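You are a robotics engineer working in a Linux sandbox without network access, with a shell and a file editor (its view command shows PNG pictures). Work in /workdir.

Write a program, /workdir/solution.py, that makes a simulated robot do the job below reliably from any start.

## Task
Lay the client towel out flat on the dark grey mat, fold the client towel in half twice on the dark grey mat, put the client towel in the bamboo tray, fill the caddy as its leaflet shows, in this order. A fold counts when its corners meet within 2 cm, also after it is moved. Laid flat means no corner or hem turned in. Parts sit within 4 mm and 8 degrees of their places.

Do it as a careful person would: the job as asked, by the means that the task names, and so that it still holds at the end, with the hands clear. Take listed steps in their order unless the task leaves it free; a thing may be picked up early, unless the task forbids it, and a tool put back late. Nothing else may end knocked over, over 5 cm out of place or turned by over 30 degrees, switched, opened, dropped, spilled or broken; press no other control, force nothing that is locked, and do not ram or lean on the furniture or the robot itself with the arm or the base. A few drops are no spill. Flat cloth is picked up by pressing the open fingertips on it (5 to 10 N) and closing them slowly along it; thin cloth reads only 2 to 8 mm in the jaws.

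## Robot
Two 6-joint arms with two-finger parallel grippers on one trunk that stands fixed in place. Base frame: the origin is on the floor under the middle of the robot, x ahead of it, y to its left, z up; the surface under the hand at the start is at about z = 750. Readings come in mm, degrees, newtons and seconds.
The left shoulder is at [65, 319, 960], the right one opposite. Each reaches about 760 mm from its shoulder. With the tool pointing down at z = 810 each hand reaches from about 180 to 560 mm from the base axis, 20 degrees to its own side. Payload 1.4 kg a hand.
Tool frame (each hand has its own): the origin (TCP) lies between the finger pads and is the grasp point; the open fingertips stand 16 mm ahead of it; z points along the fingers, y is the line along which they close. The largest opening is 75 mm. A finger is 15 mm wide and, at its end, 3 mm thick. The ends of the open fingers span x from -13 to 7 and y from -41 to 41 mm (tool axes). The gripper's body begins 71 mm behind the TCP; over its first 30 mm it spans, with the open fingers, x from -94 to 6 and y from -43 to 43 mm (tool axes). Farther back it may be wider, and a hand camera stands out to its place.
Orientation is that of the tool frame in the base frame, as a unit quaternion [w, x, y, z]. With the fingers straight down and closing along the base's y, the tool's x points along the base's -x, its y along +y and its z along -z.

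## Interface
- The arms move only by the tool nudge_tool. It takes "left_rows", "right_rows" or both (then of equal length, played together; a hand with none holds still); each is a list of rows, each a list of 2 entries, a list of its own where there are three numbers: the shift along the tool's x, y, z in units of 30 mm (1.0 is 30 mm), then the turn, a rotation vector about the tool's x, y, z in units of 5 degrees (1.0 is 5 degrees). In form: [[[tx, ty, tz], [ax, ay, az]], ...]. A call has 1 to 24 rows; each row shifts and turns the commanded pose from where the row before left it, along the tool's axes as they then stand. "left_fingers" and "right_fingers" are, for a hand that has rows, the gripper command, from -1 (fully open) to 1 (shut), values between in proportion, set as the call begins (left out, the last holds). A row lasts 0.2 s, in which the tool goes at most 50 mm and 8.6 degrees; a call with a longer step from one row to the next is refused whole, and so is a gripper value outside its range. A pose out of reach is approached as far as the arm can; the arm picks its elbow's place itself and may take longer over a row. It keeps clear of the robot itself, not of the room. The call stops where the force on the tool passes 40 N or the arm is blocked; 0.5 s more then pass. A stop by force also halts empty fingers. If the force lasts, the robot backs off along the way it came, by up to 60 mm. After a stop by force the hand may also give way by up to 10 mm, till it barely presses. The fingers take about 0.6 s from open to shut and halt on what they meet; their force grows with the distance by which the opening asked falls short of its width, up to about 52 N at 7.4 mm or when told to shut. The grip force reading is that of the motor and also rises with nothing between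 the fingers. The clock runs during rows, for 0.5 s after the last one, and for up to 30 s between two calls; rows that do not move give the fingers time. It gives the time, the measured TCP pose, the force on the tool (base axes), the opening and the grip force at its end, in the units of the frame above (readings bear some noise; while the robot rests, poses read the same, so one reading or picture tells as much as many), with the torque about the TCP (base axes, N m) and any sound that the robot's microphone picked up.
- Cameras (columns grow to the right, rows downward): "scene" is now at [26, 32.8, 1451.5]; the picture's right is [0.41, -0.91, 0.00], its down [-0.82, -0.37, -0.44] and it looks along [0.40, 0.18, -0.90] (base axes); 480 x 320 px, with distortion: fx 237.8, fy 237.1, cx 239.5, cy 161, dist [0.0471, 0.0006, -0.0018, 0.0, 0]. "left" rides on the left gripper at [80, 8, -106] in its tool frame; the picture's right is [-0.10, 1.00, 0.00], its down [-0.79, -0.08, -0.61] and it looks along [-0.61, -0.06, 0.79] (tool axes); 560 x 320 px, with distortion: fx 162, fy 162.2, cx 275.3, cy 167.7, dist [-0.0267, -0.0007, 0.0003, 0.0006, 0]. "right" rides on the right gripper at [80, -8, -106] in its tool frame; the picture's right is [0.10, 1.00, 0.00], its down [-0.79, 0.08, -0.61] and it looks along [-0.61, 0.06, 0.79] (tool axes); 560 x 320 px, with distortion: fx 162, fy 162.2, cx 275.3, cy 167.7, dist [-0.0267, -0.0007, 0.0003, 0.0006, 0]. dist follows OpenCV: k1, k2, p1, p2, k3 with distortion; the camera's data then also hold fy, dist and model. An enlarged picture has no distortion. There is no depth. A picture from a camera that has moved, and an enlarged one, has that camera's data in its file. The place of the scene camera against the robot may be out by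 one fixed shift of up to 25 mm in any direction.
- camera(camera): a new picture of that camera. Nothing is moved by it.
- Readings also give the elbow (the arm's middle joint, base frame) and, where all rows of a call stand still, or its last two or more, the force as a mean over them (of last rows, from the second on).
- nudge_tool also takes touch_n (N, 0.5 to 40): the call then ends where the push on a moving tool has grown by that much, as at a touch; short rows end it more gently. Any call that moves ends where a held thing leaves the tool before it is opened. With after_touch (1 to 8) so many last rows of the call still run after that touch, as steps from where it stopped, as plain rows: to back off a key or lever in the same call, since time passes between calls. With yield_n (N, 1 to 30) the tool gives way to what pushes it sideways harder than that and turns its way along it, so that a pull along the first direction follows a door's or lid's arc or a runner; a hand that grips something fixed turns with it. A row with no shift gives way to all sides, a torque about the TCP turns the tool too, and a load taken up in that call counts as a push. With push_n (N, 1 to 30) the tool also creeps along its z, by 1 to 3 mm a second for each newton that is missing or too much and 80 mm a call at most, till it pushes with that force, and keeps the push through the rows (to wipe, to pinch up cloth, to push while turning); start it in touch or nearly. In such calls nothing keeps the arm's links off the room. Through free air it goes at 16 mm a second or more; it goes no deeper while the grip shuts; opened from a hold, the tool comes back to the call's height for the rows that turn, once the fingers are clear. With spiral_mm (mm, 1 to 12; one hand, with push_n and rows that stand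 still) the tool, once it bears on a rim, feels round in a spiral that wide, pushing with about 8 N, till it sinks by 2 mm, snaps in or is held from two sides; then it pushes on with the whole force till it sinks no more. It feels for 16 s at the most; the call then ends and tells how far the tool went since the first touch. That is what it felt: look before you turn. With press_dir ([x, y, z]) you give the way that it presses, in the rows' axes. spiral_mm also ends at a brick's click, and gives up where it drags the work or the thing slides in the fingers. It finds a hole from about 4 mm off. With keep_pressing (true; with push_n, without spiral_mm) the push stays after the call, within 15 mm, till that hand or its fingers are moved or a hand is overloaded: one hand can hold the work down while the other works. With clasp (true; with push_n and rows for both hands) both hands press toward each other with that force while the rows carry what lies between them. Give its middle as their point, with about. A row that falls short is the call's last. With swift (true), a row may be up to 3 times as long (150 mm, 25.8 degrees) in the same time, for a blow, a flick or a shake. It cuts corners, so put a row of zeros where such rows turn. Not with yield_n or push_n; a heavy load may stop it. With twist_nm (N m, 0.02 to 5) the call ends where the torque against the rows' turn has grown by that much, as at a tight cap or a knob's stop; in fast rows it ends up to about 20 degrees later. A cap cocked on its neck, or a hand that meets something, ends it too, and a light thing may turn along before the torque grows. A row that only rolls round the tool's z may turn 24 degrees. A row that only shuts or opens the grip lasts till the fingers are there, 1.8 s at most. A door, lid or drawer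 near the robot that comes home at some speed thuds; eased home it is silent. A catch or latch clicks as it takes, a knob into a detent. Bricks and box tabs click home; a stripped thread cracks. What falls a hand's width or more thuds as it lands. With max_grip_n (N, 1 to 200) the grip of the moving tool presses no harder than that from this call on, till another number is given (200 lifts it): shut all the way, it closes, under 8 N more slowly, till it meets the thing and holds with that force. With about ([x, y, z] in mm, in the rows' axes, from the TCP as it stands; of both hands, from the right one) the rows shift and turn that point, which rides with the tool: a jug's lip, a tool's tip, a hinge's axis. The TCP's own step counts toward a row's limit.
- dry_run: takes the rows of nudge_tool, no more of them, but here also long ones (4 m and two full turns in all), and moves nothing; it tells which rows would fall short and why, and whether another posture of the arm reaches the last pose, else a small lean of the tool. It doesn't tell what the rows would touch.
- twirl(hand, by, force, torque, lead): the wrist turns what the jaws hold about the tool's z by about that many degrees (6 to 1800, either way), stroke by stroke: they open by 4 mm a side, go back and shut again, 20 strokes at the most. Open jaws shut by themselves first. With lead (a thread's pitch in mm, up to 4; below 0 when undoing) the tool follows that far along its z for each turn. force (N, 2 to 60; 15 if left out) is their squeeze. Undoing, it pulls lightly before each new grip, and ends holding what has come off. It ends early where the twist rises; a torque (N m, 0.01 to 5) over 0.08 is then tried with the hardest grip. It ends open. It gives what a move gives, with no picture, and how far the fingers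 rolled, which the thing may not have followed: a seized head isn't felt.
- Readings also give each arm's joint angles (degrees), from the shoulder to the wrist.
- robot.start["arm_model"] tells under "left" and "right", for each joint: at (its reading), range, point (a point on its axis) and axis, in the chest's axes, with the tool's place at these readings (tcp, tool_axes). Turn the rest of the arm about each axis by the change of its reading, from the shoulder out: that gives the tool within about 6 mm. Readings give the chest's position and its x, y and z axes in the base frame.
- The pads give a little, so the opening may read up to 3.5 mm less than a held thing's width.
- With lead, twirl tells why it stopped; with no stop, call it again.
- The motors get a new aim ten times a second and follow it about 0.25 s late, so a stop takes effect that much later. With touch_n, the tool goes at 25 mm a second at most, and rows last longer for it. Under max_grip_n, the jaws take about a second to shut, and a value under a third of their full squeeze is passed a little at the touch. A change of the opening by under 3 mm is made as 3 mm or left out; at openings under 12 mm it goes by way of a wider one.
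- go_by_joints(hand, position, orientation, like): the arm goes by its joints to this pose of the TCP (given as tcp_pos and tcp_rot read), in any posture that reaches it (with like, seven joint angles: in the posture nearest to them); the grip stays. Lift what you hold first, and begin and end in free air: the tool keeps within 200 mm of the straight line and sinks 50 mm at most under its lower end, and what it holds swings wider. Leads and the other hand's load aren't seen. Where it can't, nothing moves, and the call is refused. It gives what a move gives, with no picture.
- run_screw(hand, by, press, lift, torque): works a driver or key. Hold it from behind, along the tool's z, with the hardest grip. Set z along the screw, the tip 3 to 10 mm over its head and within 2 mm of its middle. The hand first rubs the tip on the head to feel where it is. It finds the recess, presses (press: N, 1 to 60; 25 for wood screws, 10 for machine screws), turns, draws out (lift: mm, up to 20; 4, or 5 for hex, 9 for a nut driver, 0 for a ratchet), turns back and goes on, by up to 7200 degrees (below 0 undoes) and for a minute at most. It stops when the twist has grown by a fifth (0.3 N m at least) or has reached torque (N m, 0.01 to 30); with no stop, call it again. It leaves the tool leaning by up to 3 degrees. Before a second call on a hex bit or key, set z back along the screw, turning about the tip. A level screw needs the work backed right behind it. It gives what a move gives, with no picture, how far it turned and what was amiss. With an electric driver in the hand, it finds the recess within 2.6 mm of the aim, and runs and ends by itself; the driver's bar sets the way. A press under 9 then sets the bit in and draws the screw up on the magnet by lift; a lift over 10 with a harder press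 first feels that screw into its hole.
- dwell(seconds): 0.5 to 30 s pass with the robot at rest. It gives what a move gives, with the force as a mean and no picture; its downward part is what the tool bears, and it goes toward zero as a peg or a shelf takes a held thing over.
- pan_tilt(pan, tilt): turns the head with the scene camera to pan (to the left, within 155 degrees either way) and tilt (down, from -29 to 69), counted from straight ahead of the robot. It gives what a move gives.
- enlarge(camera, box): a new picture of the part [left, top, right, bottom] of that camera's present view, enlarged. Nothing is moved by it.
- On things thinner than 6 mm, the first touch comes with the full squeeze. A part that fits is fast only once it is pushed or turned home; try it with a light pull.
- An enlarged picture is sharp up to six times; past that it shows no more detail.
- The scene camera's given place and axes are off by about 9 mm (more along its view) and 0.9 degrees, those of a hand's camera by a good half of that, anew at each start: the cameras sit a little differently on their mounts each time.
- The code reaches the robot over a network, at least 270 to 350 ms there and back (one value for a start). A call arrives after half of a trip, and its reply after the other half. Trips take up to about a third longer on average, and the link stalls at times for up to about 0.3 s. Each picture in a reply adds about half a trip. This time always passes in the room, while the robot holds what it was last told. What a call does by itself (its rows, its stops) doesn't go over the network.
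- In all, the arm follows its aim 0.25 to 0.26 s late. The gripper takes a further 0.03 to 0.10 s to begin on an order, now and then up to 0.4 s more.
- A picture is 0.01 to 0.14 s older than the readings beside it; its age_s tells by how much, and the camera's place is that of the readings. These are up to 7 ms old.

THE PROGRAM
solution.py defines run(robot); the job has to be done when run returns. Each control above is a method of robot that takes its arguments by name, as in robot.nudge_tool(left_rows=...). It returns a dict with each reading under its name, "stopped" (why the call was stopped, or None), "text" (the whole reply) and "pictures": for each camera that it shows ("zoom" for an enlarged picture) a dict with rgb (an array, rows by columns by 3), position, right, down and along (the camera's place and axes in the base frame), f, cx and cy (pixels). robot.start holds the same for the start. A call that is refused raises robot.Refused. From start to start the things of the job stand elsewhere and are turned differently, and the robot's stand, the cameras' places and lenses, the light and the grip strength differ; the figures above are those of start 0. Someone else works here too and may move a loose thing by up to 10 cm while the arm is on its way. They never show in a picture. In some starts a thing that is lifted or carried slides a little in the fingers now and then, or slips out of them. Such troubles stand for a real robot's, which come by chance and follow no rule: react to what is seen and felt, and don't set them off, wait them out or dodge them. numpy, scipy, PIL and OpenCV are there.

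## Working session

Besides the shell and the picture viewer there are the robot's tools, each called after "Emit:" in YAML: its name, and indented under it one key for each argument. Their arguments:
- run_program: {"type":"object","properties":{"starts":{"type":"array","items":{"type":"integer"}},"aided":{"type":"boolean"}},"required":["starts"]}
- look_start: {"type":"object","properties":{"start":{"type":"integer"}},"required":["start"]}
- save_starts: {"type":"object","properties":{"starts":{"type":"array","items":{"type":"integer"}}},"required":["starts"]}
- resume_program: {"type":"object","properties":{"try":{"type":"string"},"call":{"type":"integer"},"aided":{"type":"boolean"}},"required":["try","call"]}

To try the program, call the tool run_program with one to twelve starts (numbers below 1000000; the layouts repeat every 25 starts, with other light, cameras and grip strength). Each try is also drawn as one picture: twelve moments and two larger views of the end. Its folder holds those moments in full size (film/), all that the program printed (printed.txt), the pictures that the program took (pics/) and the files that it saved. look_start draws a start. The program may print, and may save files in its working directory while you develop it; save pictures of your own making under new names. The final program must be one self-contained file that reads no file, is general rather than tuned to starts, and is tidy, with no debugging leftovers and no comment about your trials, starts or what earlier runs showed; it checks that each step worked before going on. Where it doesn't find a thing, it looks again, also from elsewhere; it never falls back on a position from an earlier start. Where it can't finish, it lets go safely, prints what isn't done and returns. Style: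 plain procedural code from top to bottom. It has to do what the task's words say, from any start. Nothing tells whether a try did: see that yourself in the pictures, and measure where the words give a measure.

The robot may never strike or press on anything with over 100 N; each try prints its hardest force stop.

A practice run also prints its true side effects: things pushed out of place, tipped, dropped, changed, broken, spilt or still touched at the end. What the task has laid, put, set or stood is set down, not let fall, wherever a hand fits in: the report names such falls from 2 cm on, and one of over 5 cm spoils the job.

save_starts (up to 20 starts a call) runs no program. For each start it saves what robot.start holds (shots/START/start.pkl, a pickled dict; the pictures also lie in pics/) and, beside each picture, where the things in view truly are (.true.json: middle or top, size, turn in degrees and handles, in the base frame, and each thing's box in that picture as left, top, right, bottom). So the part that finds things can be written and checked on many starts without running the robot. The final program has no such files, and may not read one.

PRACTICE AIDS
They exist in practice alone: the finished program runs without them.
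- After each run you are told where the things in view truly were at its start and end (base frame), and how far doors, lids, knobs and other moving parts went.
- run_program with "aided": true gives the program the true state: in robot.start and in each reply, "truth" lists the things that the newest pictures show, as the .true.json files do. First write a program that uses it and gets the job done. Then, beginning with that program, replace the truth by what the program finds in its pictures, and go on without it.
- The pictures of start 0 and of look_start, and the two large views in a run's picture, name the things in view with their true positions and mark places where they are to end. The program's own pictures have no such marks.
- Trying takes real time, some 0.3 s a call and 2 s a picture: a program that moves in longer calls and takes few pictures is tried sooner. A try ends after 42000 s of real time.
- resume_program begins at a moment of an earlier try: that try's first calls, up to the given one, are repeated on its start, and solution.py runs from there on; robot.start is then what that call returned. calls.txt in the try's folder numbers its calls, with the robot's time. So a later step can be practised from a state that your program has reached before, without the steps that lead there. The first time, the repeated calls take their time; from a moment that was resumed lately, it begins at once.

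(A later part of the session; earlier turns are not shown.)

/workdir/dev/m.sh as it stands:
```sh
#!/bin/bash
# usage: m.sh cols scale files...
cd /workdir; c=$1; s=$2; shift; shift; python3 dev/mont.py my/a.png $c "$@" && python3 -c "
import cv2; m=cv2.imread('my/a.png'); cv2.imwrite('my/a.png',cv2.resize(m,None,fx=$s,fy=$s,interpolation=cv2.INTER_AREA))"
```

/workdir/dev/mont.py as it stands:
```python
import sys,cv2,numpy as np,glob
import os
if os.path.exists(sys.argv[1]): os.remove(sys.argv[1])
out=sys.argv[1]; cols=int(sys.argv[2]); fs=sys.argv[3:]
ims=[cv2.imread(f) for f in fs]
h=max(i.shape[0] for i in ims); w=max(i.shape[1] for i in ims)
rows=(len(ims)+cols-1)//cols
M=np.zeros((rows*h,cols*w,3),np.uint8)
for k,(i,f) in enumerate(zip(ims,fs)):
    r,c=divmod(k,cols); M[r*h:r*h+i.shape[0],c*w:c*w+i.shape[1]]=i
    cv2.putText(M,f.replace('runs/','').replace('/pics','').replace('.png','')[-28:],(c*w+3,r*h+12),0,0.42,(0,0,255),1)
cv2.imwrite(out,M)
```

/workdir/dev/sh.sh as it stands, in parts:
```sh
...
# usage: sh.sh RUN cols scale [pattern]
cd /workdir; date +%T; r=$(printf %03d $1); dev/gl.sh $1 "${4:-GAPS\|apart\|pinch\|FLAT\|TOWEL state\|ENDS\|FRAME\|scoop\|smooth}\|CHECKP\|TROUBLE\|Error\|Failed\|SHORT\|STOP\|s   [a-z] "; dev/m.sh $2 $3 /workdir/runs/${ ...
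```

```bash
cd /workdir && grep -h "TOWEL FLAT" runs/085*/log.txt runs/096*/log.txt | sed 's/.*open//' | awk '{printf "%s/%s ", $1,$3}'; echo; grep -E "TOWEL state|LAY|pinch" runs/096_start206/log.txt | sed -n 7,44p | sed 's/TOWEL state//; s/\[[^]]*\] \[[^]]*\] shut/shut/' | cut -c1-150; dev/m.sh 4 0.7 $(ls runs/096_start206/s_*_state.png | tail -n +3) $(ls runs/096_start224/s_*_state.png | tail -n +3 | head -6)
```

```text
0.97/763.0 0.97/767.0 0.97/770.0 0.98/759.0 0.98/770.0 0.98/763.0 0.99/759.0 0.98/758.0 0.99/759.0 0.98/765.0 0.97/762.0 1.0/760.0 0.99/761.0 0.97/765.0 0.97/761.0 0.99/761.0 0.98/759.0 0.98/763.0 0.99/759.0 1.0/764.0 1.0/761.0 0.99/760.0 0.98/760.0 0.99/760.0 0.97/763.0 0.99/762.0 0.98/763.0 1.0/761.0 1.0/760.0 0.96/770.0 0.99/760.0 0.98/766.0 0.98/762.0 0.99/762.0 0.97/770.0 
192|404s  [[277, -44, 765], [374, 209, 753], [257, 394, 753], [460, 160, 758]] open 0.42 top 787.0 sides [271. 219. 310. 274.]
192|404s LAY corners True
200|427s pinch right [431.6 157.3 762.3] [-1.5 40.  -1.1] shut [2.6 1.3 2.7] w 4.2
207|443s pinch left [263.6 404.9 766. ] [88.5  0.   0. ] shut [1.2 0.7 1.5] w 5.9
234|494s  [[442, 51, 754], [394, 445, 753], [248, 398, 758], [147, 47, 757]] open 0.87 top 788.0 sides [397. 153. 365. 295.]
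234|494s LAY hem True
243|516s pinch right [415.2  64.9 765.8] [96.8 -1.2  9.9] shut [-0.8 -1.   3.9] w 3.8
252|539s pinch left [374.4 416.2 766. ] [-83.2   0.    0. ] shut [2.7 2.7 5.1] w 3.8
278|593s  [[546, 73, 753], [541, 457, 755], [262, 458, 760], [282, 64, 756]] open 0.92 top 771.0 sides [384. 279. 395. 264.]
278|593s LAY corners True
285|612s pinch right [530.1  74.5 762.3] [75.  10.4 38.6] shut [ 1.8 10.7  7. ] w 4.2
295|637s pinch left [526.5 440.1 765.9] [-108.6    1.6    4.7] shut [0.3 7.4 5.8] w 3.8
323|693s  [[203, 61, 758], [220, 451, 756], [464, 443, 753], [445, 49, 753]] open 0.92 top 764.0 sides [390. 244. 394. 242.]
323|693s LAY hem True
331|717s pinch right [439.3  62.5 765.5] [87.4  0.7 15. ] shut [5.6 3.1 7. ] w 7.7
339|739s pinch left [456.3 421.6 766. ] [-92.6   0.    0. ] shut [5.2 2.1 7.9] w 5.9
367|795s  [[282, 72, 756], [277, 468, 756], [511, 468, 753], [485, 78, 753]] open 0.84 top 772.0 sides [396. 234. 391. 203.]
367|795s LAY corners True
378|823s pinch right [506.8  80.3 763.1] [86.5  2.1 34.9] shut [-3.6  4.6  6.5] w 6.6
388|848s pinch left [519.4 455.4 766. ] [-102.7    0.     0. ] shut [-6.1  5.2  5.6] w 4.5
416|905s  [[402, 47, 753], [422, 440, 753], [256, 450, 765], [265, 75, 759]] open 0.72 top 775.0 sides [394. 166. 375. 140.]
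416|905s LAY hem True
425|926s pinch right [397.2  63.6 765.9] [87.4  0.2  5. ] shut [ 2.2 -0.8  4.7] w 4.9
433|948s pinch left [414.3 421.2 766. ] [-92.6   0.    0. ] shut [5.  1.7 7.1] w 5.6
461|1003s  [[516, 66, 753], [497, 459, 753], [269, 459, 753], [281, 69, 758]] open 0.86 top 776.0 sides [393. 228. 390. 235.]
470|1027s pinch left [510.4 452.8 766. ] [-103.3    0.     0. ] shut [-6.6  3.1  5.7] w 7.3
487|1072s pinch right [340.6  32.3 766. ] [44.8  0.   0. ] shut [ 0.3 -0.   1.8] w 5.2
515|1131s  [[465, 104, 753], [255, 410, 756], [434, 307, 753], [276, -43, 759]] open 0.55 top 790.0 sides [371. 207. 384. 239.]
515|1131s LAY corners True
523|1151s pinch right [457.3 112.2 763.9] [-2.7 30.  -1.4] shut [3.6 2.4 1.9] w 4.5
531|1172s pinch left [267. 407. 766.] [-79.9   0.    0. ] shut [1.1 1.9 0.9] w 3.8
559|1229s  [[261, 71, 762], [252, 456, 760], [435, 451, 753], [444, 55, 753]] open 0.77 top 770.0 sides [385. 183. 396. 184.]
559|1229s LAY hem True
569|1251s pinch right [418.4  70.8 765.8] [91.3 -0.2 10. ] shut [-0.8  0.3  2.6] w 3.1
577|1273s pinch left [411.9 424.6 766. ] [-88.7   0.    0. ] shut [-0.9  2.2  5.4] w 4.2
603|1326s  [[249, 74, 753], [258, 471, 754], [536, 461, 753], [541, 75, 753]] open 0.96 top 767.0 sides [397. 278. 386. 292.]
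603|1326s LAY hem True
612|1351s pinch right [514.1  84.  762.3] [90.6 -0.4 40. ] shut [2.  6.4 6.2] w 3.5
```

View /workdir/my/a.png

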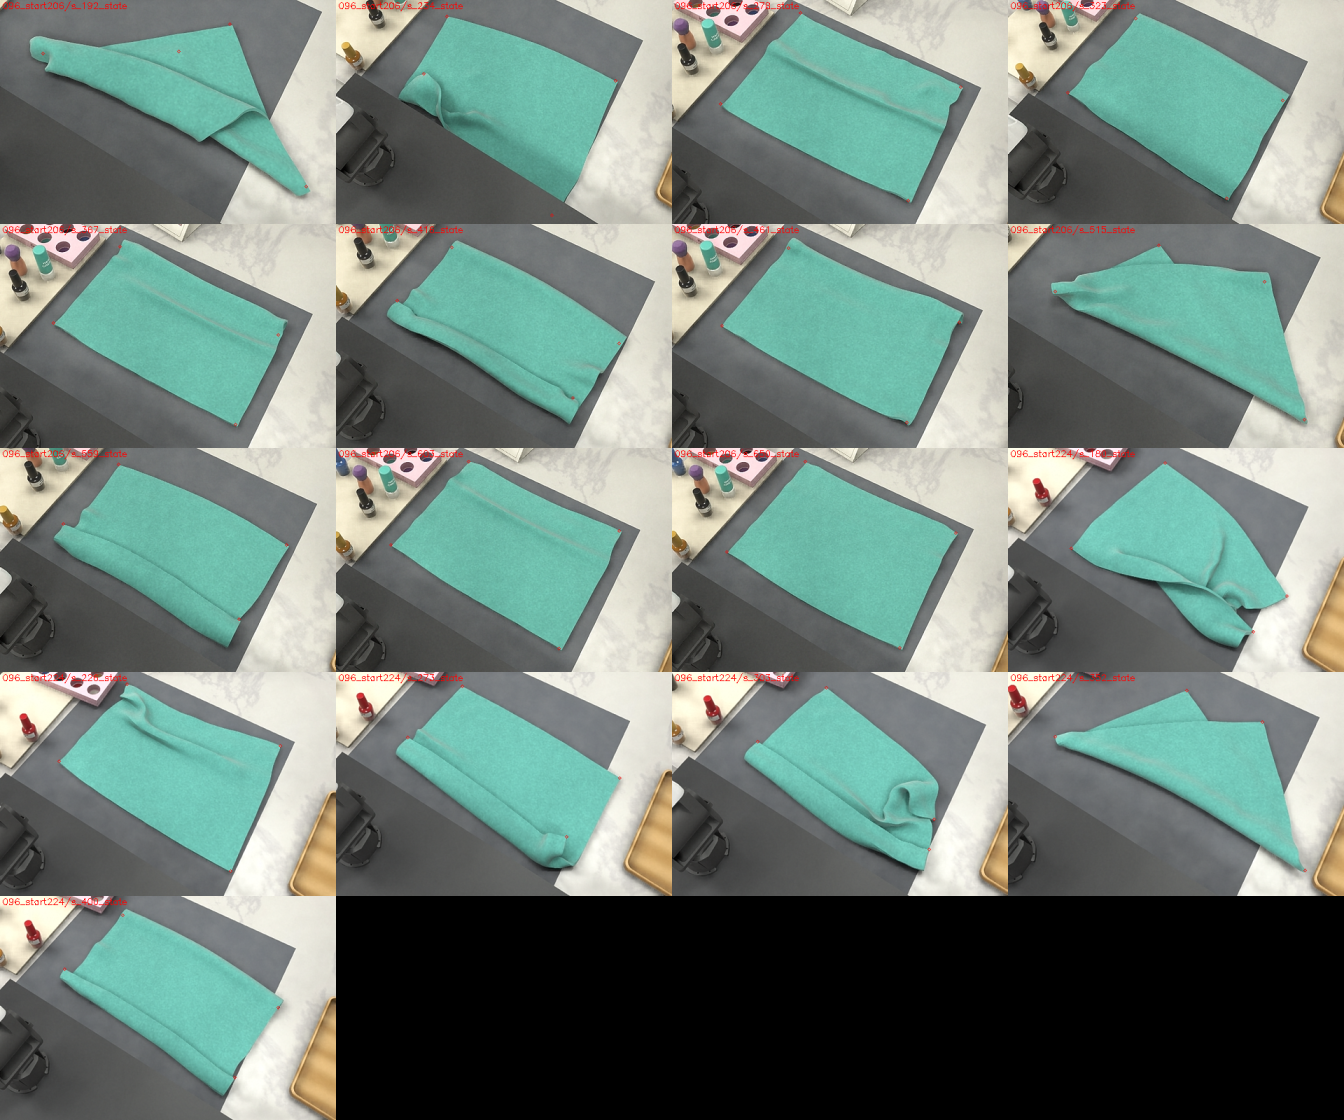

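```bash
cd /workdir && wc -l src/*.py && cat src/p5_towel.py
```

```text
   201 src/p1_core.py
   356 src/p2_vision.py
   293 src/p3_motion.py
    39 src/p4_grip.py
   635 src/p5_towel.py
   260 src/p6_sight.py
   323 src/p7_parts.py
    48 src/p9_main.py
  2155 total

# ---------------------------------------------------------------- the towel

TOWEL_SIZE = np.array([288.0, 392.0])
INSET = 20.0  # how far inside a corner the cloth is pinched
FLAP = 29.0  # how far from an edge a ridge is pinched up


def towel_outline(view, z):
    """The towel's outline at a height, anticlockwise, with a point every mm."""
    origin = np.array([120, -520])
    ground = at_height(np.stack(np.meshgrid(np.arange(600), np.arange(1200), indexing="ij"), -1) + origin, z)
    mask = has_colour(sample(view["image"], project(view, ground)), "towel").astype(np.uint8)
    mask = biggest_patch(cv2.morphologyEx(mask, cv2.MORPH_OPEN, np.ones((3, 3), np.uint8)))
    if mask.sum() < 5000:
        raise Failed("the towel is not in sight")
    rough = max(cv2.findContours(mask.astype(np.uint8), cv2.RETR_EXTERNAL, cv2.CHAIN_APPROX_NONE)[0], key=len)
    rough = gaussian_filter1d(rough[:, 0, ::-1] + origin + 0.0, 1.5, axis=0, mode="wrap")
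    rough = rough if cv2.contourArea(rough.astype(np.float32), True) > 0 else rough[::-1]
    way = np.r_[0, np.cumsum(length(np.diff(rough, axis=0)))]
    return np.stack([np.interp(np.arange(way[-1]), way, values) for values in rough.T], 1)


def find_tips(outline, reach=35):
    """The outline's pointed places, each with its angle and the heading from there into the cloth."""
    before, after = (heading((np.roll(outline, shift_by, 0) - outline).T) for shift_by in (reach, -reach))
    angles = (before - after) % 360
    return [{"at": outline[k], "angle": angles[k], "inward": after[k] + angles[k] / 2}
            for k in np.flatnonzero((angles < 135) & (angles == minimum_filter1d(angles, int(1.75 * reach), mode="wrap")))]


def see_towel(tag="", z=TABLE_Z + 4, camera="scene"):
    view = look(camera)
    view = zoom(view, at_height(towel_outline(view, z)[::10, None] + 30 * SQUARE, z))
    outline = towel_outline(view, z)
    towel = {"view": view, "outline": outline, "tips": find_tips(outline),
             "share": cv2.contourArea(outline.astype(np.float32)) / TOWEL_SIZE.prod()}
    tw(tag); note("SEEN", towel["share"], [(t["at"].round().astype(int).tolist(), int(t["angle"])) for t in towel["tips"]]); save(tag, view, true_corners() if DEV["truth"] else None)  # dev
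    return towel


def hem_share(view, a, b):
    """Along how much of the way from a to b a hem shows, on the table or on top of other cloth."""
    across = direction(heading(b - a) + 90)
    strip = np.linspace(a, b, int(length(b - a) / 2))[:, None] + np.arange(-32, 33)[:, None] * across
    colours = np.nan_to_num(sample(view["image"], project(view, at_height(strip, TABLE_Z + 6))))
    shade = np.log(colours[..., 1] + 0.05) + has_colour(colours, "towel")
    edge = np.minimum(abs(np.gradient(gaussian_filter1d(shade, 1.5, axis=0), axis=1)) / 0.025, 1)
    total = np.where(abs(np.arange(-32, 33)) < 10, 0.0, -99)
    for row in edge:
        total = row + np.maximum(total, maximum_filter1d(total, 3) - 0.2)
    return total[23:42].max() / len(edge)


def free_hems(towel):
    """The long hems that show, the fullest and cleanest first: a score, the right and left tips, and whether it is a far hem."""
    found = []
    for a, b in combinations(sorted(towel["tips"], key=lambda tip: length(tip["at"] - [60, -300])), 2):
        share = length(a["at"] - b["at"]) / TOWEL_SIZE[1]
        if 0.84 < share < 1.05:
            oddness = sum(min(max(abs(tip["angle"] - 97) - 7, 0), abs(tip["angle"] - 55)) for tip in (a, b))
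            far = (towel["outline"].mean(0) - a["at"]) @ direction(heading(b["at"] - a["at"]) + 90) > 0
            found.append((hem_share(towel["view"], a["at"], b["at"]) - 3 * max(1 - share, 0) - oddness / 200, a, b, far))
    return sorted(found, key=lambda hem: -hem[0])


def corners_of(outline):
    """The four corners of a towel that lies about square to the robot: near right, far right, far left, near left."""
    return outline[np.argmax(outline @ direction(frame_around(outline)[2] + np.array([-135, -45, 45, 135])), 0)]


def lies_flat(towel):
    """Whether the towel lies across the mat in its full size, with four square corners and straight hems."""
    corners = corners_of(towel["outline"])
    sides = length(np.roll(corners, -1, 0) - corners)
    square = [any(length(tip["at"] - corner) < 10 and 72 < tip["angle"] < 108 for tip in towel["tips"]) for corner in corners]
    dent = max(abs(cv2.pointPolygonTest(corners.astype(np.float32), point, True)) for point in towel["outline"][::3])
    note("FLAT?", corners.ravel(), sides, square, dent, beyond_edge("mat", MAT_SIZE, corners).max())  # dev
    return all(square) and all(sides > np.tile(TOWEL_SIZE - [10, 18], 2)) and dent < 15 and beyond_edge("mat", MAT_SIZE, corners).max() < 8


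def cloth_pose(hand, xy, yaw, freedom):
    """A free pose in reach with the open fingertips on the table at xy, as upright and as near to a wished yaw as can be.

    Gives how far it is from the wish, and the pose."""
    tip, points, out = at_height(xy, TABLE_Z), gripper_points(70), outward(hand, xy)
    solids = obstacles() + [(flat_pose(S["mat"] + [0, 430, 0], TABLE_Z), [400, 200, 96])]  # wherever a part may stand
    yaw = out + wrap(yaw - out)
    error = expected_error(hand, eased(hand, leaning_pose(tip, out, ahead=16)))[0]
    options = [(abs(extra) + 1.5 * abs(pitch) + 0.1 * abs(yaw + extra - out), yaw + extra, pitch)
               for extra in range(-freedom, freedom + 1, 10) for pitch in range(-20, 41, 5)
               if abs(yaw + extra - out) < 140 and abs(yaw + extra) < 130]
    for cost, angle, pitch in sorted(options):
        T = leaning_pose(tip, angle, pitch * direction(angle), 16)
        if (T[0, 3] - error[0] > 177 + 57 * abs(direction(angle)[1]) and clearance(apply(T, points), solids) > 6
                and all(solve_arm(hand, offset(shifted(T, z * UP), -error))[1] > 6 for z in (-10, 60))):
            return cost, T
    return np.inf, None


def plan_pinch(hand, start, yaw, end, rotation, freedom=90):
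    """The poses in which a hand pinches the cloth at start, square to yaw, and lets it go at end after turning by about rotation."""
    plans = []
    for wish in (yaw, yaw + 180):
        cost, first = cloth_pose(hand, start, wish, freedom)
        if first is not None:
            more, last = cloth_pose(hand, end, yaw_and_lean(hand, first)[0] + rotation, 2 * freedom)
            plans.append((cost + 0.7 * more, first, last))
    cost, first, last = min(plans, key=lambda plan: plan[0], default=(np.inf, None, None))
    if cost == np.inf:
        raise Failed("the %s hand has no room at the towel" % hand)
    return first, last


def pinch(hand, T, width=70, thickness=5, push=7):
    """Press the open fingertips on the cloth and close them along it. Gives where they came down."""
    travel(hand, shifted(T, 90 * UP), width=75)
    locate_hand(look(hand))
    move({hand: shifted(T, (17 + thickness) * UP)}, width=width, soft=True)
    settle([hand], 2)
    move({hand: shifted(T, -12 * UP)}, step=4, touch_n=push - 1)
    a = difference(T, hand_pose(hand))[:3]  # dev
    down = (-T[2, :3]).tolist()
    shift([hand], 0, hold=3, push_n=push, press_dir=down, keep_pressing=True)
    spot = fingertips(hand)[:2]
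    b = difference(T, hand_pose(hand))[:3]  # dev
    shift([hand], 0, hold=7, width=0, push_n=push, press_dir=down, max_grip_n=200)
    note("pinch", hand, T[:3, 3], yaw_and_lean(hand, T), a, b, "shut", difference(T, hand_pose(hand))[:3], "w", opening(hand))  # dev
    return spot


def holds_cloth(hand):
    return 0.8 < opening(hand) < 25


def check_hold(hands):
    for hand in hands:
        if not holds_cloth(hand):
            raise Failed("the %s hand has no hold on the towel" % hand)


def inside(tip):
    return tip["at"] + INSET * direction(tip["inward"])


def fingertips(hand):
    return apply(hand_pose(hand), [0, 0, 16])


def aloft(hand, xy, height, yaw, lean=(0, 0)):
    """A pose in reach with the fingertips at a height over the table."""
    return eased(hand, leaning_pose(at_height(xy, TABLE_Z + height), outward(hand, xy) + wrap(yaw - outward(hand, xy)), lean, 16))


def lift_off(hands):
    """Raise the opened hands, and shut them to feel whether cloth has come along."""
    shift(hands, 50 * UP, step=15)
    shift(hands, 50 * UP, step=25, hold=3, width=0)
    if any(holds_cloth(hand) for hand in hands):
        raise Failed("the towel clings to a finger")


def let_go(hands, width):
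    shift(hands, 0, hold=2, width=width)
    lift_off(hands)


def smooth_down(hands, width, by=(0, 0), push=5):
    """Set the pinched cloth down and stroke the fingertips lightly apart on it, shifting meanwhile. That takes the ridge out."""
    for hand in hands:
        shift([hand], -25 * UP, step=4, touch_n=push)
        press = {"push_n": push, "press_dir": (-S["goal"][hand][2, :3]).tolist()}
        shift([hand], 0, hold=2, **press)
        for third in (1, 2, 3):
            shift([hand], at_height(by, 0) / 3, hold=2, width=third * width / 3, **press)
    lift_off(hands)


def lay_out(lasts, stations):
    """Lift the towel till it hangs from the hands and draw it down through stations: distances beyond their last poses, and heights."""
    hands, (run_in, depth) = list(lasts), stations[0]
    first, last = ({hand: yaw_and_lean(hand, poses[hand]) for hand in hands} for poses in (S["goal"], lasts))
    starts, ends = (np.array([apply(poses[hand], [0, 0, 16])[:2] for hand in hands]) for poses in (S["goal"], lasts))
    was, along = starts[-1] - starts[0], ends[-1] - ends[0]
    before = np.r_[starts.mean(0), length(was), heading(along) + wrap(heading(was) - heading(along))]
    after = np.r_[ends.mean(0) + [1.04 * run_in, 0], length(along), heading(along)]
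    paths = {hand: [raised(hand, S["goal"][hand], TABLE_Z + 70)] for hand in hands}
    for share, height in ((0, 0.75 * depth), (0, depth + 26), (1 / 3, depth + 36), (2 / 3, depth + 36), (1, depth + 20)):
        x, y, span, angle = before + share * (after - before)
        for hand, sign in zip(hands, (-1, 1)):
            yaw, *lean = first[hand] + share * (last[hand] - first[hand])
            paths[hand].append(aloft(hand, [x, y] + sign * span / 2 * direction(angle), height, yaw, lean))
    move(paths, step=20, hold=6)
    v = look("scene"); tw("sheet"); save("sheet", v)  # dev
    check_hold(hands)
    move({hand: [aloft(hand, end + [ahead, 0], height, last[hand][0], last[hand][1:]) for ahead, height in stations]
          for hand, end in zip(hands, ends)}, step=18, soft=True)
    settle(hands, 3, 2)


def work_edge():
    """The right end of the room that it takes to spread the towel."""
    return min(-50, S["mat"][1] - 290)


def across_mat(x, inset, span):
    """Where the right and the left hand hold the towel when it lies across the mat, clear of the caddy."""
    y = S["mat"][1] - MAT_SIZE[1] / 2
    y = np.clip(box_around("caddy", 0)[:, 1].min() - TOWEL_SIZE[1] - 15, y + 5, y + 20)
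    return np.array([[0, 0], [0, span]]) + [S["mat"][0] + x, y + inset]


def spread_by_diagonal(towel, attempt):
    """Hang the towel from one corner, take the lowest corner too and lay it down as a triangle, where a whole hem lies free."""
    middle, y, way = towel["outline"].mean(0), work_edge(), direction(60)
    tips = [tip for tip in towel["tips"] if cloth_pose("left", inside(tip), tip["inward"], 180)[1] is not None]
    if not tips:
        raise Failed("no corner of the towel is in reach")
    tips.sort(key=lambda tip: tip["angle"] - length(tip["at"] - middle) - tip["at"] @ [.5, .15])
    tip = tips[attempt // 2 % len(tips)]
    first, left = plan_pinch("left", inside(tip), tip["inward"], (S["stand"] + 270, y + 455), -85 - tip["inward"])
    pinch("left", first)
    check_hold(["left"])
    yaw, foot = yaw_and_lean("left", first)[0], np.array([305, y + 30])
    over = np.clip(middle + [60, 0], [330, 0], [480, S["mat"][1]])
    trailing = np.clip(yaw_and_lean("left", left)[0] - 30, -110, 65)
    move({"left": [raised("left", S["goal"]["left"], TABLE_Z + 80), aloft("left", over, 300, yaw), aloft("left", over, 510, yaw)]}, step=25)
    check_hold(["left"])
    move({"left": aloft("left", foot, 510, trailing)}, step=15, hold=5)
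    move({"left": [aloft("left", foot + far * way, height, trailing) for far, height in ((0, 460), (220, 300), (390, 220))]}, step=20, hold=2)
    check_hold(["left"])
    tip = min(see_towel("tail")["tips"], key=lambda tip: tip["at"] @ way)
    if length(tip["at"] - fingertips("left")[:2]) < 220:
        raise Failed("the towel did not fall open")
    first, right = plan_pinch("right", inside(tip), tip["inward"], (S["stand"] + 300, y + 10), 95 - tip["inward"])
    pinch("right", first)
    check_hold(["right"])
    lay_out({"right": right, "left": left}, [(240, 230), (195, 200), (60, 50), (20, 24), (0, 16)])
    smooth_down(SIDE, 70)


def spread_by_corners(right, left):
    """Take the towel by the two ends of a long hem and lay it out across the mat."""
    hem = inside(left) - inside(right)
    ends = across_mat(-130, 0.7 * INSET, min(length(hem) + 15, TOWEL_SIZE[1] - 1.6 * INSET))
    plans = {hand: plan_pinch(hand, inside(tip), tip["inward"], end, wrap(90 - heading(hem)))
             for hand, tip, end in zip(("right", "left"), (right, left), ends)}
    for hand, (first, _) in plans.items():
        pinch(hand, first)
        check_hold([hand])
    lay_out({hand: last for hand, (_, last) in plans.items()}, [(305, 290), (255, 260), (60, 50), (20, 24), (0, 16)])
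    smooth_down(SIDE, 70)


def edge_point(outline, near, inward):
    """Where the towel begins on the line that runs through a point at its edge with the heading inward."""
    local = (outline - near) @ direction(inward + np.array([0, 90]))
    return near + np.clip(local[abs(local[:, 1]) < 6, 0].min(initial=12), -12, 12) * direction(inward)


def ridge_poses(outline, right, left):
    """The poses in which the hands pinch up a ridge along the far hem, next to its corners; None if one has no room."""
    along, poses = heading(left - right), {}
    for hand, corner in (("right", right), ("left", left)):
        edge = edge_point(outline, corner - 23 * SIDE[hand] * direction(along), along + 90)
        poses[hand] = cloth_pose(hand, edge + FLAP * direction(along + 90), along + 90 + 90 * SIDE[hand], 0)[1]
    return None if any(T is None for T in poses.values()) else poses


def pinch_ridge(hand, T):
    for deeper in (0, 5):
        spot = pinch(hand, shifted(T, -deeper * np.sign(T[0, 1]) * T[:3, 1]), 46)
        if opening(hand) > 2.3:
            return spot
        let_go([hand], 46)
    raise Failed("the %s hand pinched up no ridge" % hand)


def spread_by_hem(poses):
    """Lay the towel out anew, the same way up, by a ridge along its far hem. That leaves the corners smooth."""
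< truncated lines 291-357 >
...wn(trouble)
    raise Failed("the towel does not lie flat")


def frame_around(outline):
    """The middle, the size (across, along) and the yaw of the towel, where it lies about square to the robot."""
    yaw = (cv2.minAreaRect(outline.astype(np.float32))[2] + 45) % 90 - 45
    axes = direction(yaw + np.array([0, 90]))
    local = outline @ axes
    return axes @ (local.min(0) + local.max(0)) / 2, np.ptp(local, axis=0), yaw


def see_folded(times):
    """The towel on the mat, once it is seen to have the size that so many folds leave."""
    park()
    towel = see_towel("fold%d" % times, TABLE_Z + 6 * times)
    note("FRAME", times, *frame_around(towel["outline"]), towel["share"]); gaps("fold%d" % times); checkpoint("fold%d" % times)  # dev
    excess = frame_around(towel["outline"])[1] - TOWEL_SIZE / [2, times]
    if excess.min() < -15 or any(excess > ([26, 32] if times == 1 else [50, 45])) or towel["share"] * times < 0.45:
        raise Failed("the fold came out crooked")
    return towel


def off_middle(hand):
    """How far beyond the middle of its short hem a hand has pinched the towel; more than a little if one finger has slid."""
    view = look(hand)
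    view["image"][gripper_mask(view)] = (0, 0.6, 0.5)  # the towel goes on under the fingers
    outline = towel_outline(view, TABLE_Z + 4)
    corners = outline[np.argmax(outline @ direction(SIDE[hand] * np.array([130, 50])), 0)]
    near, far = length(corners - fingertips(hand)[:2])
    note("MIDDLE", hand, near, far, corners.ravel()); tw("middle"); save("middle", view, corners)  # dev
    return (near - far) / 2


def pinch_middle(hand, T):
    for _ in range(3):
        pinch(hand, T, 60)
        check_hold([hand])
        miss = off_middle(hand)
        if abs(miss) < 7:
            return
        smooth_down([hand], 70)
        T = shifted(T, [-np.clip(0.6 * miss, -10, 10), 0, 0])
    raise Failed("the %s hand does not get the middle of its hem" % hand)


def fold_lengthwise(towel):
    """Lift the towel by the middles of its short hems, so that its halves hang together, and lay it down open side first."""
    corners = corners_of(towel["outline"])
    near, far = corners[[0, 3]], corners[[1, 2]]
    middles = near + (TOWEL_SIZE[0] / 2 - 1.5) * unit(far - near)
    along = heading(middles[1] - middles[0])
    spots = [edge_point(towel["outline"], middle, inward) + 22 * direction(inward) for middle, inward in zip(middles, (along, along + 180))]
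    plans = {hand: plan_pinch(hand, spot, along, end, 90 - along, 0)
             for hand, spot, end in zip(("right", "left"), spots, across_mat(50, 22, length(spots[1] - spots[0])))}
    for hand, (first, _) in plans.items():
        pinch_middle(hand, first)
    lay_out({hand: last for hand, (_, last) in plans.items()}, [(-202, 135), (-100, 105), (-60, 50), (-20, 20), (0, 12)])
    let_go(list(plans), 50)


def end_of(strip, sign):
    """A point on the right (sign -1) or left (1) end of the folded towel, some way in from its open side; and its yaw."""
    outline = strip["outline"]
    corner = outline[np.argmax(outline @ [-1, sign])]
    edge = outline[(abs(outline[:, 0] - corner[0]) < 25) & (abs(sign * (corner[1] - outline[:, 1]) - 70) < 50)]
    if len(edge) < 50:
        raise Failed("the folded towel has no straight side")
    slope, base = np.polyfit(edge[:, 1], edge[:, 0], 1)
    yaw = -np.degrees(np.arctan(slope))
    axes = direction(yaw + np.array([0, 90]))
    local, depth = outline @ axes, base * axes[0, 0] + 55
    return axes @ [depth, sign * (sign * local[abs(local[:, 0] - depth + 15) < 25, 1]).max()], yaw


def fold_crosswise(strip):
    """Pinch the strip's right end and turn it over on to the left end like a page. The opening fingers stroke it out."""
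    start, yaw = end_of(strip, -1)
    way = direction(yaw + 90)
    pinch("left", aloft("left", start + 40 * way, 0, yaw))
    move({"left": [aloft("left", start + far * way, height, yaw) for far, height in ((45, 40), (85, 100), (150, 122), (185, 122))]}, step=14)
    check_hold(["left"])
    end, yaw = end_of(see_towel("mid", TABLE_Z + 7, "left"), 1)
    end += 6.5 * direction(yaw - 130)  # the inner layer reaches farther than the pinched one
    note("ENDS", start, end, yaw, "w", opening("left"))  # dev
    way = direction(yaw + 90)
    move({"left": [aloft("left", end - short * way, height, yaw) for short, height in ((139, 95), (99, 58), (84, 30))]}, step=14, soft=True)
    settle(["left"], 2)
    check_hold(["left"])
    hv("laid", "left"); gaps("f2laid")  # dev
    shift(["left"], at_height(32 * way, 0), step=11, width=75, hold=2)
    shift(["left"], at_height(45 * way, 4), step=8)
    gaps("f2open")  # dev
    move({"left": [aloft("left", end - short * way, 70, yaw) for short in (10, 138)]}, step=25)
    move({"left": aloft("left", end - 138 * way, 27, yaw)}, width=0, soft=True)
    settle(["left"])
    move({"left": [aloft("left", end - short * way, height, yaw) for short, height in ((60, 27), (20, 50))]}, step=8)
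    lift_off(["left"])


def pinch_top_layer(hand, spot, yaw):
    """Pinch up the folded towel's top layer alone."""
    width = 34
    for deeper in (0, 4, -4, 8, 12):
        pinch(hand, aloft(hand, spot + deeper * direction(yaw - 70), 0, yaw), width, 25, 3)
        if 2 < opening(hand) < 6:
            return
        wider = 4 if opening(hand) < 6 else -4
        smooth_down([hand], width, push=3)
        width += wider
    raise Failed("the towel's top layer could not be pinched")


def tug_top_layer(hand, corner, yaw, by):
    """Draw the top layer's corner along; the outer layer comes short by its longer way round the fold."""
    way = direction(yaw + 90)
    pinch_top_layer(hand, corner - 33 * way + 26 * direction(yaw), yaw)
    shift([hand], 14 * UP, step=7)
    shift([hand], at_height(by + 4 * way, 0), step=5)
    smooth_down([hand], 36, 18 * way, 3)


def top_corner(view, corner, yaw, z):
    """The top layer's corner: the innermost place from which two thin edges run, across and along the folded towel."""
    across, along = np.arange(-20, 75, 0.5), np.arange(-20, 150, 0.5)
    ground = corner + np.stack(np.meshgrid(across, along, indexing="ij"), -1) @ direction(yaw - np.array([0, 90])).T
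    red, green, _ = np.moveaxis(np.log(sample(view["image"], project(view, at_height(ground, z))) + 0.03), -1, 0)
    slopes = np.nan_to_num(np.stack(np.gradient(np.dstack([2 * (red - green), green]), axis=(0, 1)), -1))
    slopes = gaussian_filter(slopes, (0.6, 0.6, 0, 0)) - gaussian_filter(slopes, (1.3, 1.3, 0, 0))
    outer, inner, beyond = (np.roll(gaussian_filter(green, 4), -2 * mm, 1) for mm in (-5, 5, 22))
    slopes[maximum_filter1d(inner < np.minimum(outer, beyond) - 0.11, 7, 1)] = 0  # a ridge, with its dark flank, is no edge
    shares = np.zeros((2, *red.shape))
    for share, side in zip(shares, (0, 90)):
        for angle in side + np.arange(-28, 29, 4):
            ray = np.zeros((97, 97))
            ray[tuple(np.round(48 + np.arange(2, 46) * direction(angle)[:, None]).astype(int))] = 1
            edge = np.clip((length(slopes @ direction(angle + 90)) - length(slopes @ direction(angle))) / 0.025, 0, 1)
            np.maximum(share, cv2.filter2D(edge, -1, ray / ray.sum(), borderType=cv2.BORDER_CONSTANT), out=share)
    found = shares.min(0) > 0.45
    if not found.any():
        raise Failed("the folded towel shows no corner")
    best = np.argmax((across[:, None] + along + 40 * shares.sum(0))[found])
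    note("   wedge", shares[:, found][:, best] * 100, shares.min(0)[across[:, None] + along > (across[:, None] + along)[found][best] + 15].max(initial=0))  # dev
    return ground[found][best] + 3 * direction(yaw + 135)


def see_corners(hand, near, yaw, z):
    """Look closely at the free corners of the towel folded at the height z: the top one first, then those that stand out below."""
    travel(hand, aloft(hand, near + 40 * direction(yaw + 35), z - TABLE_Z + 140, yaw), width=75, z=z + 150)
    view = look(hand)
    outline = towel_outline(view, z + 10)
    corner = outline[np.argmax(outline @ direction(yaw + 135))]
    view = zoom(view, at_height(corner + (SQUARE * [47, 85] + [27, 65]) @ direction(yaw - np.array([0, 90])).T, z + 18))
    outline = towel_outline(view, z + 10)
    tips = [tip["at"] for tip in find_tips(outline, 4) if length(tip["at"] - corner) < 40]
    outline = outline[length(outline - corner) < 45]
    corners = np.array([top_corner(view, corner, yaw, z + 23), *tips, *outline[np.argmax(outline @ direction(yaw + np.array([110, 160])), 0)]])
    note("CORNERS", hand, view["id"], corners[0], *(corners[:0:-1] - corners[0]), "gap", length(corners[:, None] - corners).max()); gaps(hand); save("k", view, np.c_[corners, z + np.array([23] + [10] * (len(corners) - 1))])  # dev
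    return corners


def even_corners(hand, stack, z, wish, limit):
    """Tug at the top layer until the four corners are no farther apart than wished, or at least within a limit."""
    corners, yaw = corners_of(stack["outline"]), frame_around(stack["outline"])[2]
    for tugs, longest in enumerate((32, 20, 14, 12, 0)):
        corners = see_corners(hand, corners[-1], yaw, z)
        gap = length(corners[:, None] - corners).max()
        by = (corners[1:].min(0) + corners[1:].max(0)) / 2 + 3 * direction(yaw) - corners[0]
        if gap < min(wish + tugs, limit) or not 5 < length(by) < 60 or not longest:
            break
        try:
            tug_top_layer(hand, corners[0], yaw, unit(by) * min(0.9 * length(by), longest))
        except Failed as trouble:
            back_off(trouble)
    if gap > limit:
        raise Failed("the towel's corners are %d mm apart" % gap)


def rim_grip(tray, z, inward=0, back=0):
    return leaning_pose(apply(flat_pose(tray, z), [-back, 3 + inward - TRAY_SIZE[1] / 2, 0]), tray[2], ahead=16)


def sight_tray():
    travel("right", rim_grip(S["tray"], TABLE_Z + 170, 70, 55), width=75)
    find_again(look("right"), "tray")


def slide_tray(place, tolerance):
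    """Take the tray by one of its long rims, and slide and turn it to a place. It turns most where it is farthest right."""
    S["regions"].pop("tray", None)
    for more in (0, 0, 5, 15, 20):
        sight_tray()
        if length((S["tray"] - place) * [1, 1, 2]) < tolerance + more:
            return
        move({"right": [rim_grip(S["tray"], TABLE_Z + z) for z in (60, 30)]}, width=32, soft=True)
        settle(["right"], 2)
        move({"right": rim_grip(S["tray"], TABLE_Z - 12)}, step=4, touch_n=6)
        z = fingertips("right")[2] + 3
        move({"right": rim_grip(S["tray"], z)}, width=0, hold=4, max_grip_n=200)
        note("tray", S["tray"], place, z, opening("right"))  # dev
        if 1 < opening("right") < 15:
            way = place - S["tray"]
            places = [S["tray"] + way * [k, k, k + np.sign(way[1]) * k * (1 - k)] for k in np.linspace(0.1, 1, 10)]
            move({"right": [rim_grip(tray, z) for tray in places]}, step=14, hold=1)
            S["tray"] = np.array(place)
        let_go(["right"], 30)
    raise Failed("the tray could not be slid")


def make_room(tolerance):
    """Slide the tray off the mat for the time that the towel is spread, and turn it to take the folded towel lengthwise."""
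    slide_tray(np.array([S["mat"][0], work_edge() - 50 - TRAY_SIZE[0] / 2, 90]), tolerance)


def scoop_pose(xy, height, yaw, lean, width):
    """The tool leaning square to yaw with one finger over the other, the lower fingertip at xy and a height over the table."""
    T = leaning_pose(at_height(xy, TABLE_Z + height), yaw, lean * direction(yaw + 90), 16)
    return shifted(T, width / 2 * T[:3, 1])


def load_tray(stack):
    """Grip the folded towel by the bulge of its last fold, draw it over the tray's rim and set it down there."""
    middle, size, yaw = frame_around(stack["outline"])
    way = direction(yaw + 90)
    aside = size[0] / 2 - 30
    fold = middle - size[1] / 2 * way - aside * direction(yaw)
    travel("right", scoop_pose(fold - 25 * way, 60, yaw, 55, 55), width=55)
    locate_hand(look("right"))
    move({"right": scoop_pose(fold - 15 * way, 14, yaw, 55, 55)}, soft=True)
    settle(["right"], 2)
    move({"right": scoop_pose(fold - 15 * way, -12, yaw, 55, 55)}, step=4, touch_n=6)
    height = difference(scoop_pose(fold, 0, yaw, 55, 55), hand_pose("right"))[2]
    move({"right": [scoop_pose(fold + depth * way, height, yaw, 55, 55) for depth in (-15, 14)]}, step=5, hold=1)
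    for depth, width in ((15, 43), (22, 31), (29, 20), (35, 8)):
        move({"right": scoop_pose(fold + depth * way, height + 1, yaw, 55, width)}, width=width)
    shift(["right"], 0, hold=3, width=0, max_grip_n=200)
    note("scoop", fold, size, yaw, height, "w", opening("right"))  # dev
    check_hold(["right"])
    end = S["tray"][:2] - [aside + 11, 86]
    move({"right": [scoop_pose(fold + 15 * way, 45, yaw, 55, 8), scoop_pose(end + [0, 275], 48, 0, 50, 8),
                    scoop_pose(end + [0, 30], 45, 0, 50, 8), scoop_pose(end, 10, 0, 45, 8)]}, step=12, soft=True)
    check_hold(["right"])
    move({"right": scoop_pose(end, 10, 0, 45, 50)}, width=50, hold=1)
    move({"right": [scoop_pose(end - [0, 27], z, 0, 35, 50) for z in (16, 60)]}, step=8)
    lift_off(["right"])


def see_loaded():
    """The folded towel, once it is seen to lie inside the tray."""
    travel("right", tool_pose(at_height(S["tray"], 950), 0), width=75)
    stack = see_towel("tray", TABLE_Z + 16, "right")
    note("FRAME tray", *frame_around(stack["outline"]), S["tray"], beyond_edge("tray", TRAY_SIZE, stack["outline"]).max()); checkpoint("tray")  # dev
    if beyond_edge("tray", TRAY_SIZE, stack["outline"]).max() > 12:
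        raise Failed("the towel does not lie inside the tray")
    return stack


def shake_out():
    """Lift a badly folded towel by its top layer alone, so that it falls open, and lay it on the mat."""
    park()
    towel = see_towel("bad", TABLE_Z + 10)
    if towel["share"] > 0.7:
        return
    middle, corner = towel["outline"].mean(0), corners_of(towel["outline"])[3]
    hand = "right" if corner[1] < 60 else "left"
    spot = corner + 60 * unit(middle - corner)
    pinch_top_layer(hand, spot, 0)
    y = work_edge() + 170 + 70 * SIDE[hand]
    path = ((spot, 120), (middle, 470), ((340, y - 60), 470), ((360, y), 300), ((400, y + 130), 20))
    move({hand: [aloft(hand, xy, height, outward(hand, xy)) for xy, height in path]}, step=20)
    let_go([hand], 50)


def fold_towel_into_tray():
    for attempt in range(5):
        try:
            if attempt:
                shake_out()
            make_room(18)
            fold_lengthwise(spread_towel())
            fold_crosswise(see_folded(1))
            even_corners("left", see_folded(2), TABLE_Z, 16, 19)
            make_room(35)
            load_tray(see_folded(2))
            even_corners("right", see_loaded(), TRAY_FLOOR_Z, 11, 16)
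            return
        except Failed as trouble:
            put_towel_down(trouble)
    raise Failed("the towel is not folded in the tray")
```

```bash
cd /workdir && sed -n 286,360p src/p5_towel.py && cat src/p9_main.py && cat dev/final.py && cat dev/full.py
```

```text
    lay_out(lasts, [(-270, 283), (-215, 250), (-55, 60), (0, 28), (0, 16)])
    smooth_down(SIDE, 46, (27, 0))


def wipe_off():
    """For as long as cloth clings to a hand, pin it to the mat with one finger or the other and open the hand."""
    for attempt in range(32):
        with suppress(Failed):
            shift(SIDE, 0, hold=5, width=0)
            park([hand for hand in ("right", "left") if not holds_cloth(hand)])
            hand = max(SIDE, key=holds_cloth)
            if not holds_cloth(hand):
                return
            note("RUB", hand, attempt, opening(hand))  # dev
            spot, yaw = np.array([340, work_edge() + 220 + 120 * SIDE[hand]]), 25 * (attempt % 3)
            way = (-1) ** attempt * direction(yaw + 90)
            path = [aloft(hand, spot - far * way, height, yaw, 20 * way) for far, height in ((45, 50), (25, 20), (0, 12))]
            travel(hand, path[0], z=TABLE_Z + 110)
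            move({hand: path[1:]}, step=12)
            smooth_down([hand], 75, (-1) ** (attempt // 2) * 37 * way, 18)


def put_towel_down(trouble):
    """After a mishap: lay down on the mat what the hands still hold of the towel, and see that they are free of it."""
    hands = [hand for hand in SIDE if holds_cloth(hand) and fingertips(hand)[2] > TABLE_Z + 40]
    if hands:
        height = min(fingertips(hand)[2] for hand in hands) - TABLE_Z
        rows = {"right": work_edge() + 130, "left": work_edge() + 330}
        with suppress(Failed):
            move({hand: [aloft(hand, (x, rows[hand]), z, 20) for x, z in ((400, min(height, 350)), (280, 25))] for hand in hands}, step=16)
    back_off(trouble)
    wipe_off()


def spread_towel():
    """Lay the towel out flat on the mat. Gives it as it is seen there."""
    hem_tries, ridge_tries, mishaps = 0, 0, 0
    for _ in range(22):
        park()
        towel = see_towel("state")
        if lies_flat(towel):
            set_order(); tw("FLAT"); checkpoint("flat")  # dev
            return towel
        hems = free_hems(towel) if towel["share"] > (0.7 if hem_tries else 0.35) and hem_tries < 6 else []
        note("hems", [(round(s, 2), a["at"].round(), b["at"].round()) for s, a, b, _ in hems[:3]])  # dev
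        hem_tries = hem_tries + 1 if hems and hems[0][0] > 0.3 else 0
        try:
            if not hem_tries:
                spread_by_diagonal(towel, mishaps)
                continue
            _, right, left, far = max(hems, key=lambda hem: hem[0] + 0.3 * hem[3])
            by_ridge = far and towel["share"] > (0.7, 0.96, np.inf)[ridge_tries]
            poses = ridge_poses(towel["outline"], right["at"], left["at"]) if by_ridge else None
            ridge_tries = ridge_tries + 1 if poses else 0
            note("LAY", "hem" if poses else "corners", far)  # dev
            if poses:
                spread_by_hem(poses)
            else:
                spread_by_corners(right, left)
        except Failed as trouble:
            hem_tries, mishaps = 2 * hem_tries, mishaps + 1
            put_towel_down(trouble)
    raise Failed("the towel does not lie flat")


def frame_around(outline):
    """The middle, the size (across, along) and the yaw of the towel, where it lies about square to the robot."""
    yaw = (cv2.minAreaRect(outline.astype(np.float32))[2] + 45) % 90 - 45
    axes = direction(yaw + np.array([0, 90]))
    local = outline @ axes
    return axes @ (local.min(0) + local.max(0)) / 2, np.ptp(local, axis=0), yaw


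def see_folded(times):
    """The towel on the mat, once it is seen to have the size that so many folds leave."""

# ---------------------------------------------------------------- the job

def begin(robot):
    S.clear()
    S.update(robot=robot, reply=robot.start, scene_fix=np.eye(4), placed=set(), in_vain=[], held=None, heap=None)
    for key in ("white", "parts", "error_fit", "sightings", "given_mount", "mount", "aim", "goal", "trim", "adrift"):
        S[key] = {}
    for hand in SIDE:
        S["aim"][hand] = S["goal"][hand] = read_pose(hand)
        S["mount"][hand] = S["given_mount"][hand] = np.linalg.inv(read_pose(hand)) @ given_pose(robot.start["pictures"][hand])
        S["sightings"][hand], S["trim"][hand], S["adrift"][hand] = [], np.zeros(6), True


def get_bearings():
    survey_table()
    y = S["mat"][1]
    calibrate_hand("left", [(300, y + 50, 920, 0, 0), (380, y + 300, 930, 35, 0), (480, y, 900, 0, 15),
                            (380, y + 80, 900, -70, 0), (380, y - 80, 900, 60, 0)])
    park()
    calibrate_hand("right", [(330, -400, 930, 0, 0), (300, -20, 920, 20, 0), (280, 110, 900, 20, 10), (330, 130, 900, 90, 25)])
    S["stand"] = np.mean([expected_error(hand, tool_pose([280, 200 * side, 800], 0))[0][0] for hand, side in SIDE.items()])
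    park()


def run(robot):
    begin(robot)
    undone = ["the towel is not folded in the tray", "the caddy is not filled"]
    try:
        get_bearings()
        clear_mat()
        checkpoint("clear")  # dev
        sight_tray()
        tray_home = S["tray"]
        try:
            fold_towel_into_tray()
            undone.pop(0)
        finally:
            slide_tray(tray_home, 15)
        gaps("home"); checkpoint("home")  # dev
        fill_caddy()
        print("The job is done.")
        gaps("end"); note("DONE")  # dev
    except Failed as trouble:
        back_off(trouble)
        print("Giving up:", " and ".join(undone) + ".")
    with suppress(Failed):
        park()
import glob, re
text = "".join(open(f).read() for f in sorted(glob.glob("/workdir/src/p*.py")))
text = "".join(l for l in text.splitlines(True) if not l.rstrip().endswith("# dev"))
text = text.replace('def see_towel(tag="", ', "def see_towel(")
text = re.sub(r'see_towel\("[^"]*"( % times)?(, )?', "see_towel(", text)
text = re.sub(r"\n+(# -{20,})", r"\n\n\n\1", text)
text = re.sub(r"\n{4,}", "\n\n\n", text).rstrip() + "\n"
assert not re.search(r"DEV|note\(|checkpoint|pickle|\bsave\(|\bgaps\(", text)
compile(text, "solution.py", "exec")
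open("/workdir/solution.py", "w").write(text)
print(len(text.splitlines()), "lines; longest", max(map(len, text.splitlines())))
_run = run
def run(robot):
    DEV['stop'] = 2600; DEV['limit'] = 16
    try:
        _run(robot)
    except Exception:
        note(traceback.format_exc()[-700:])
```

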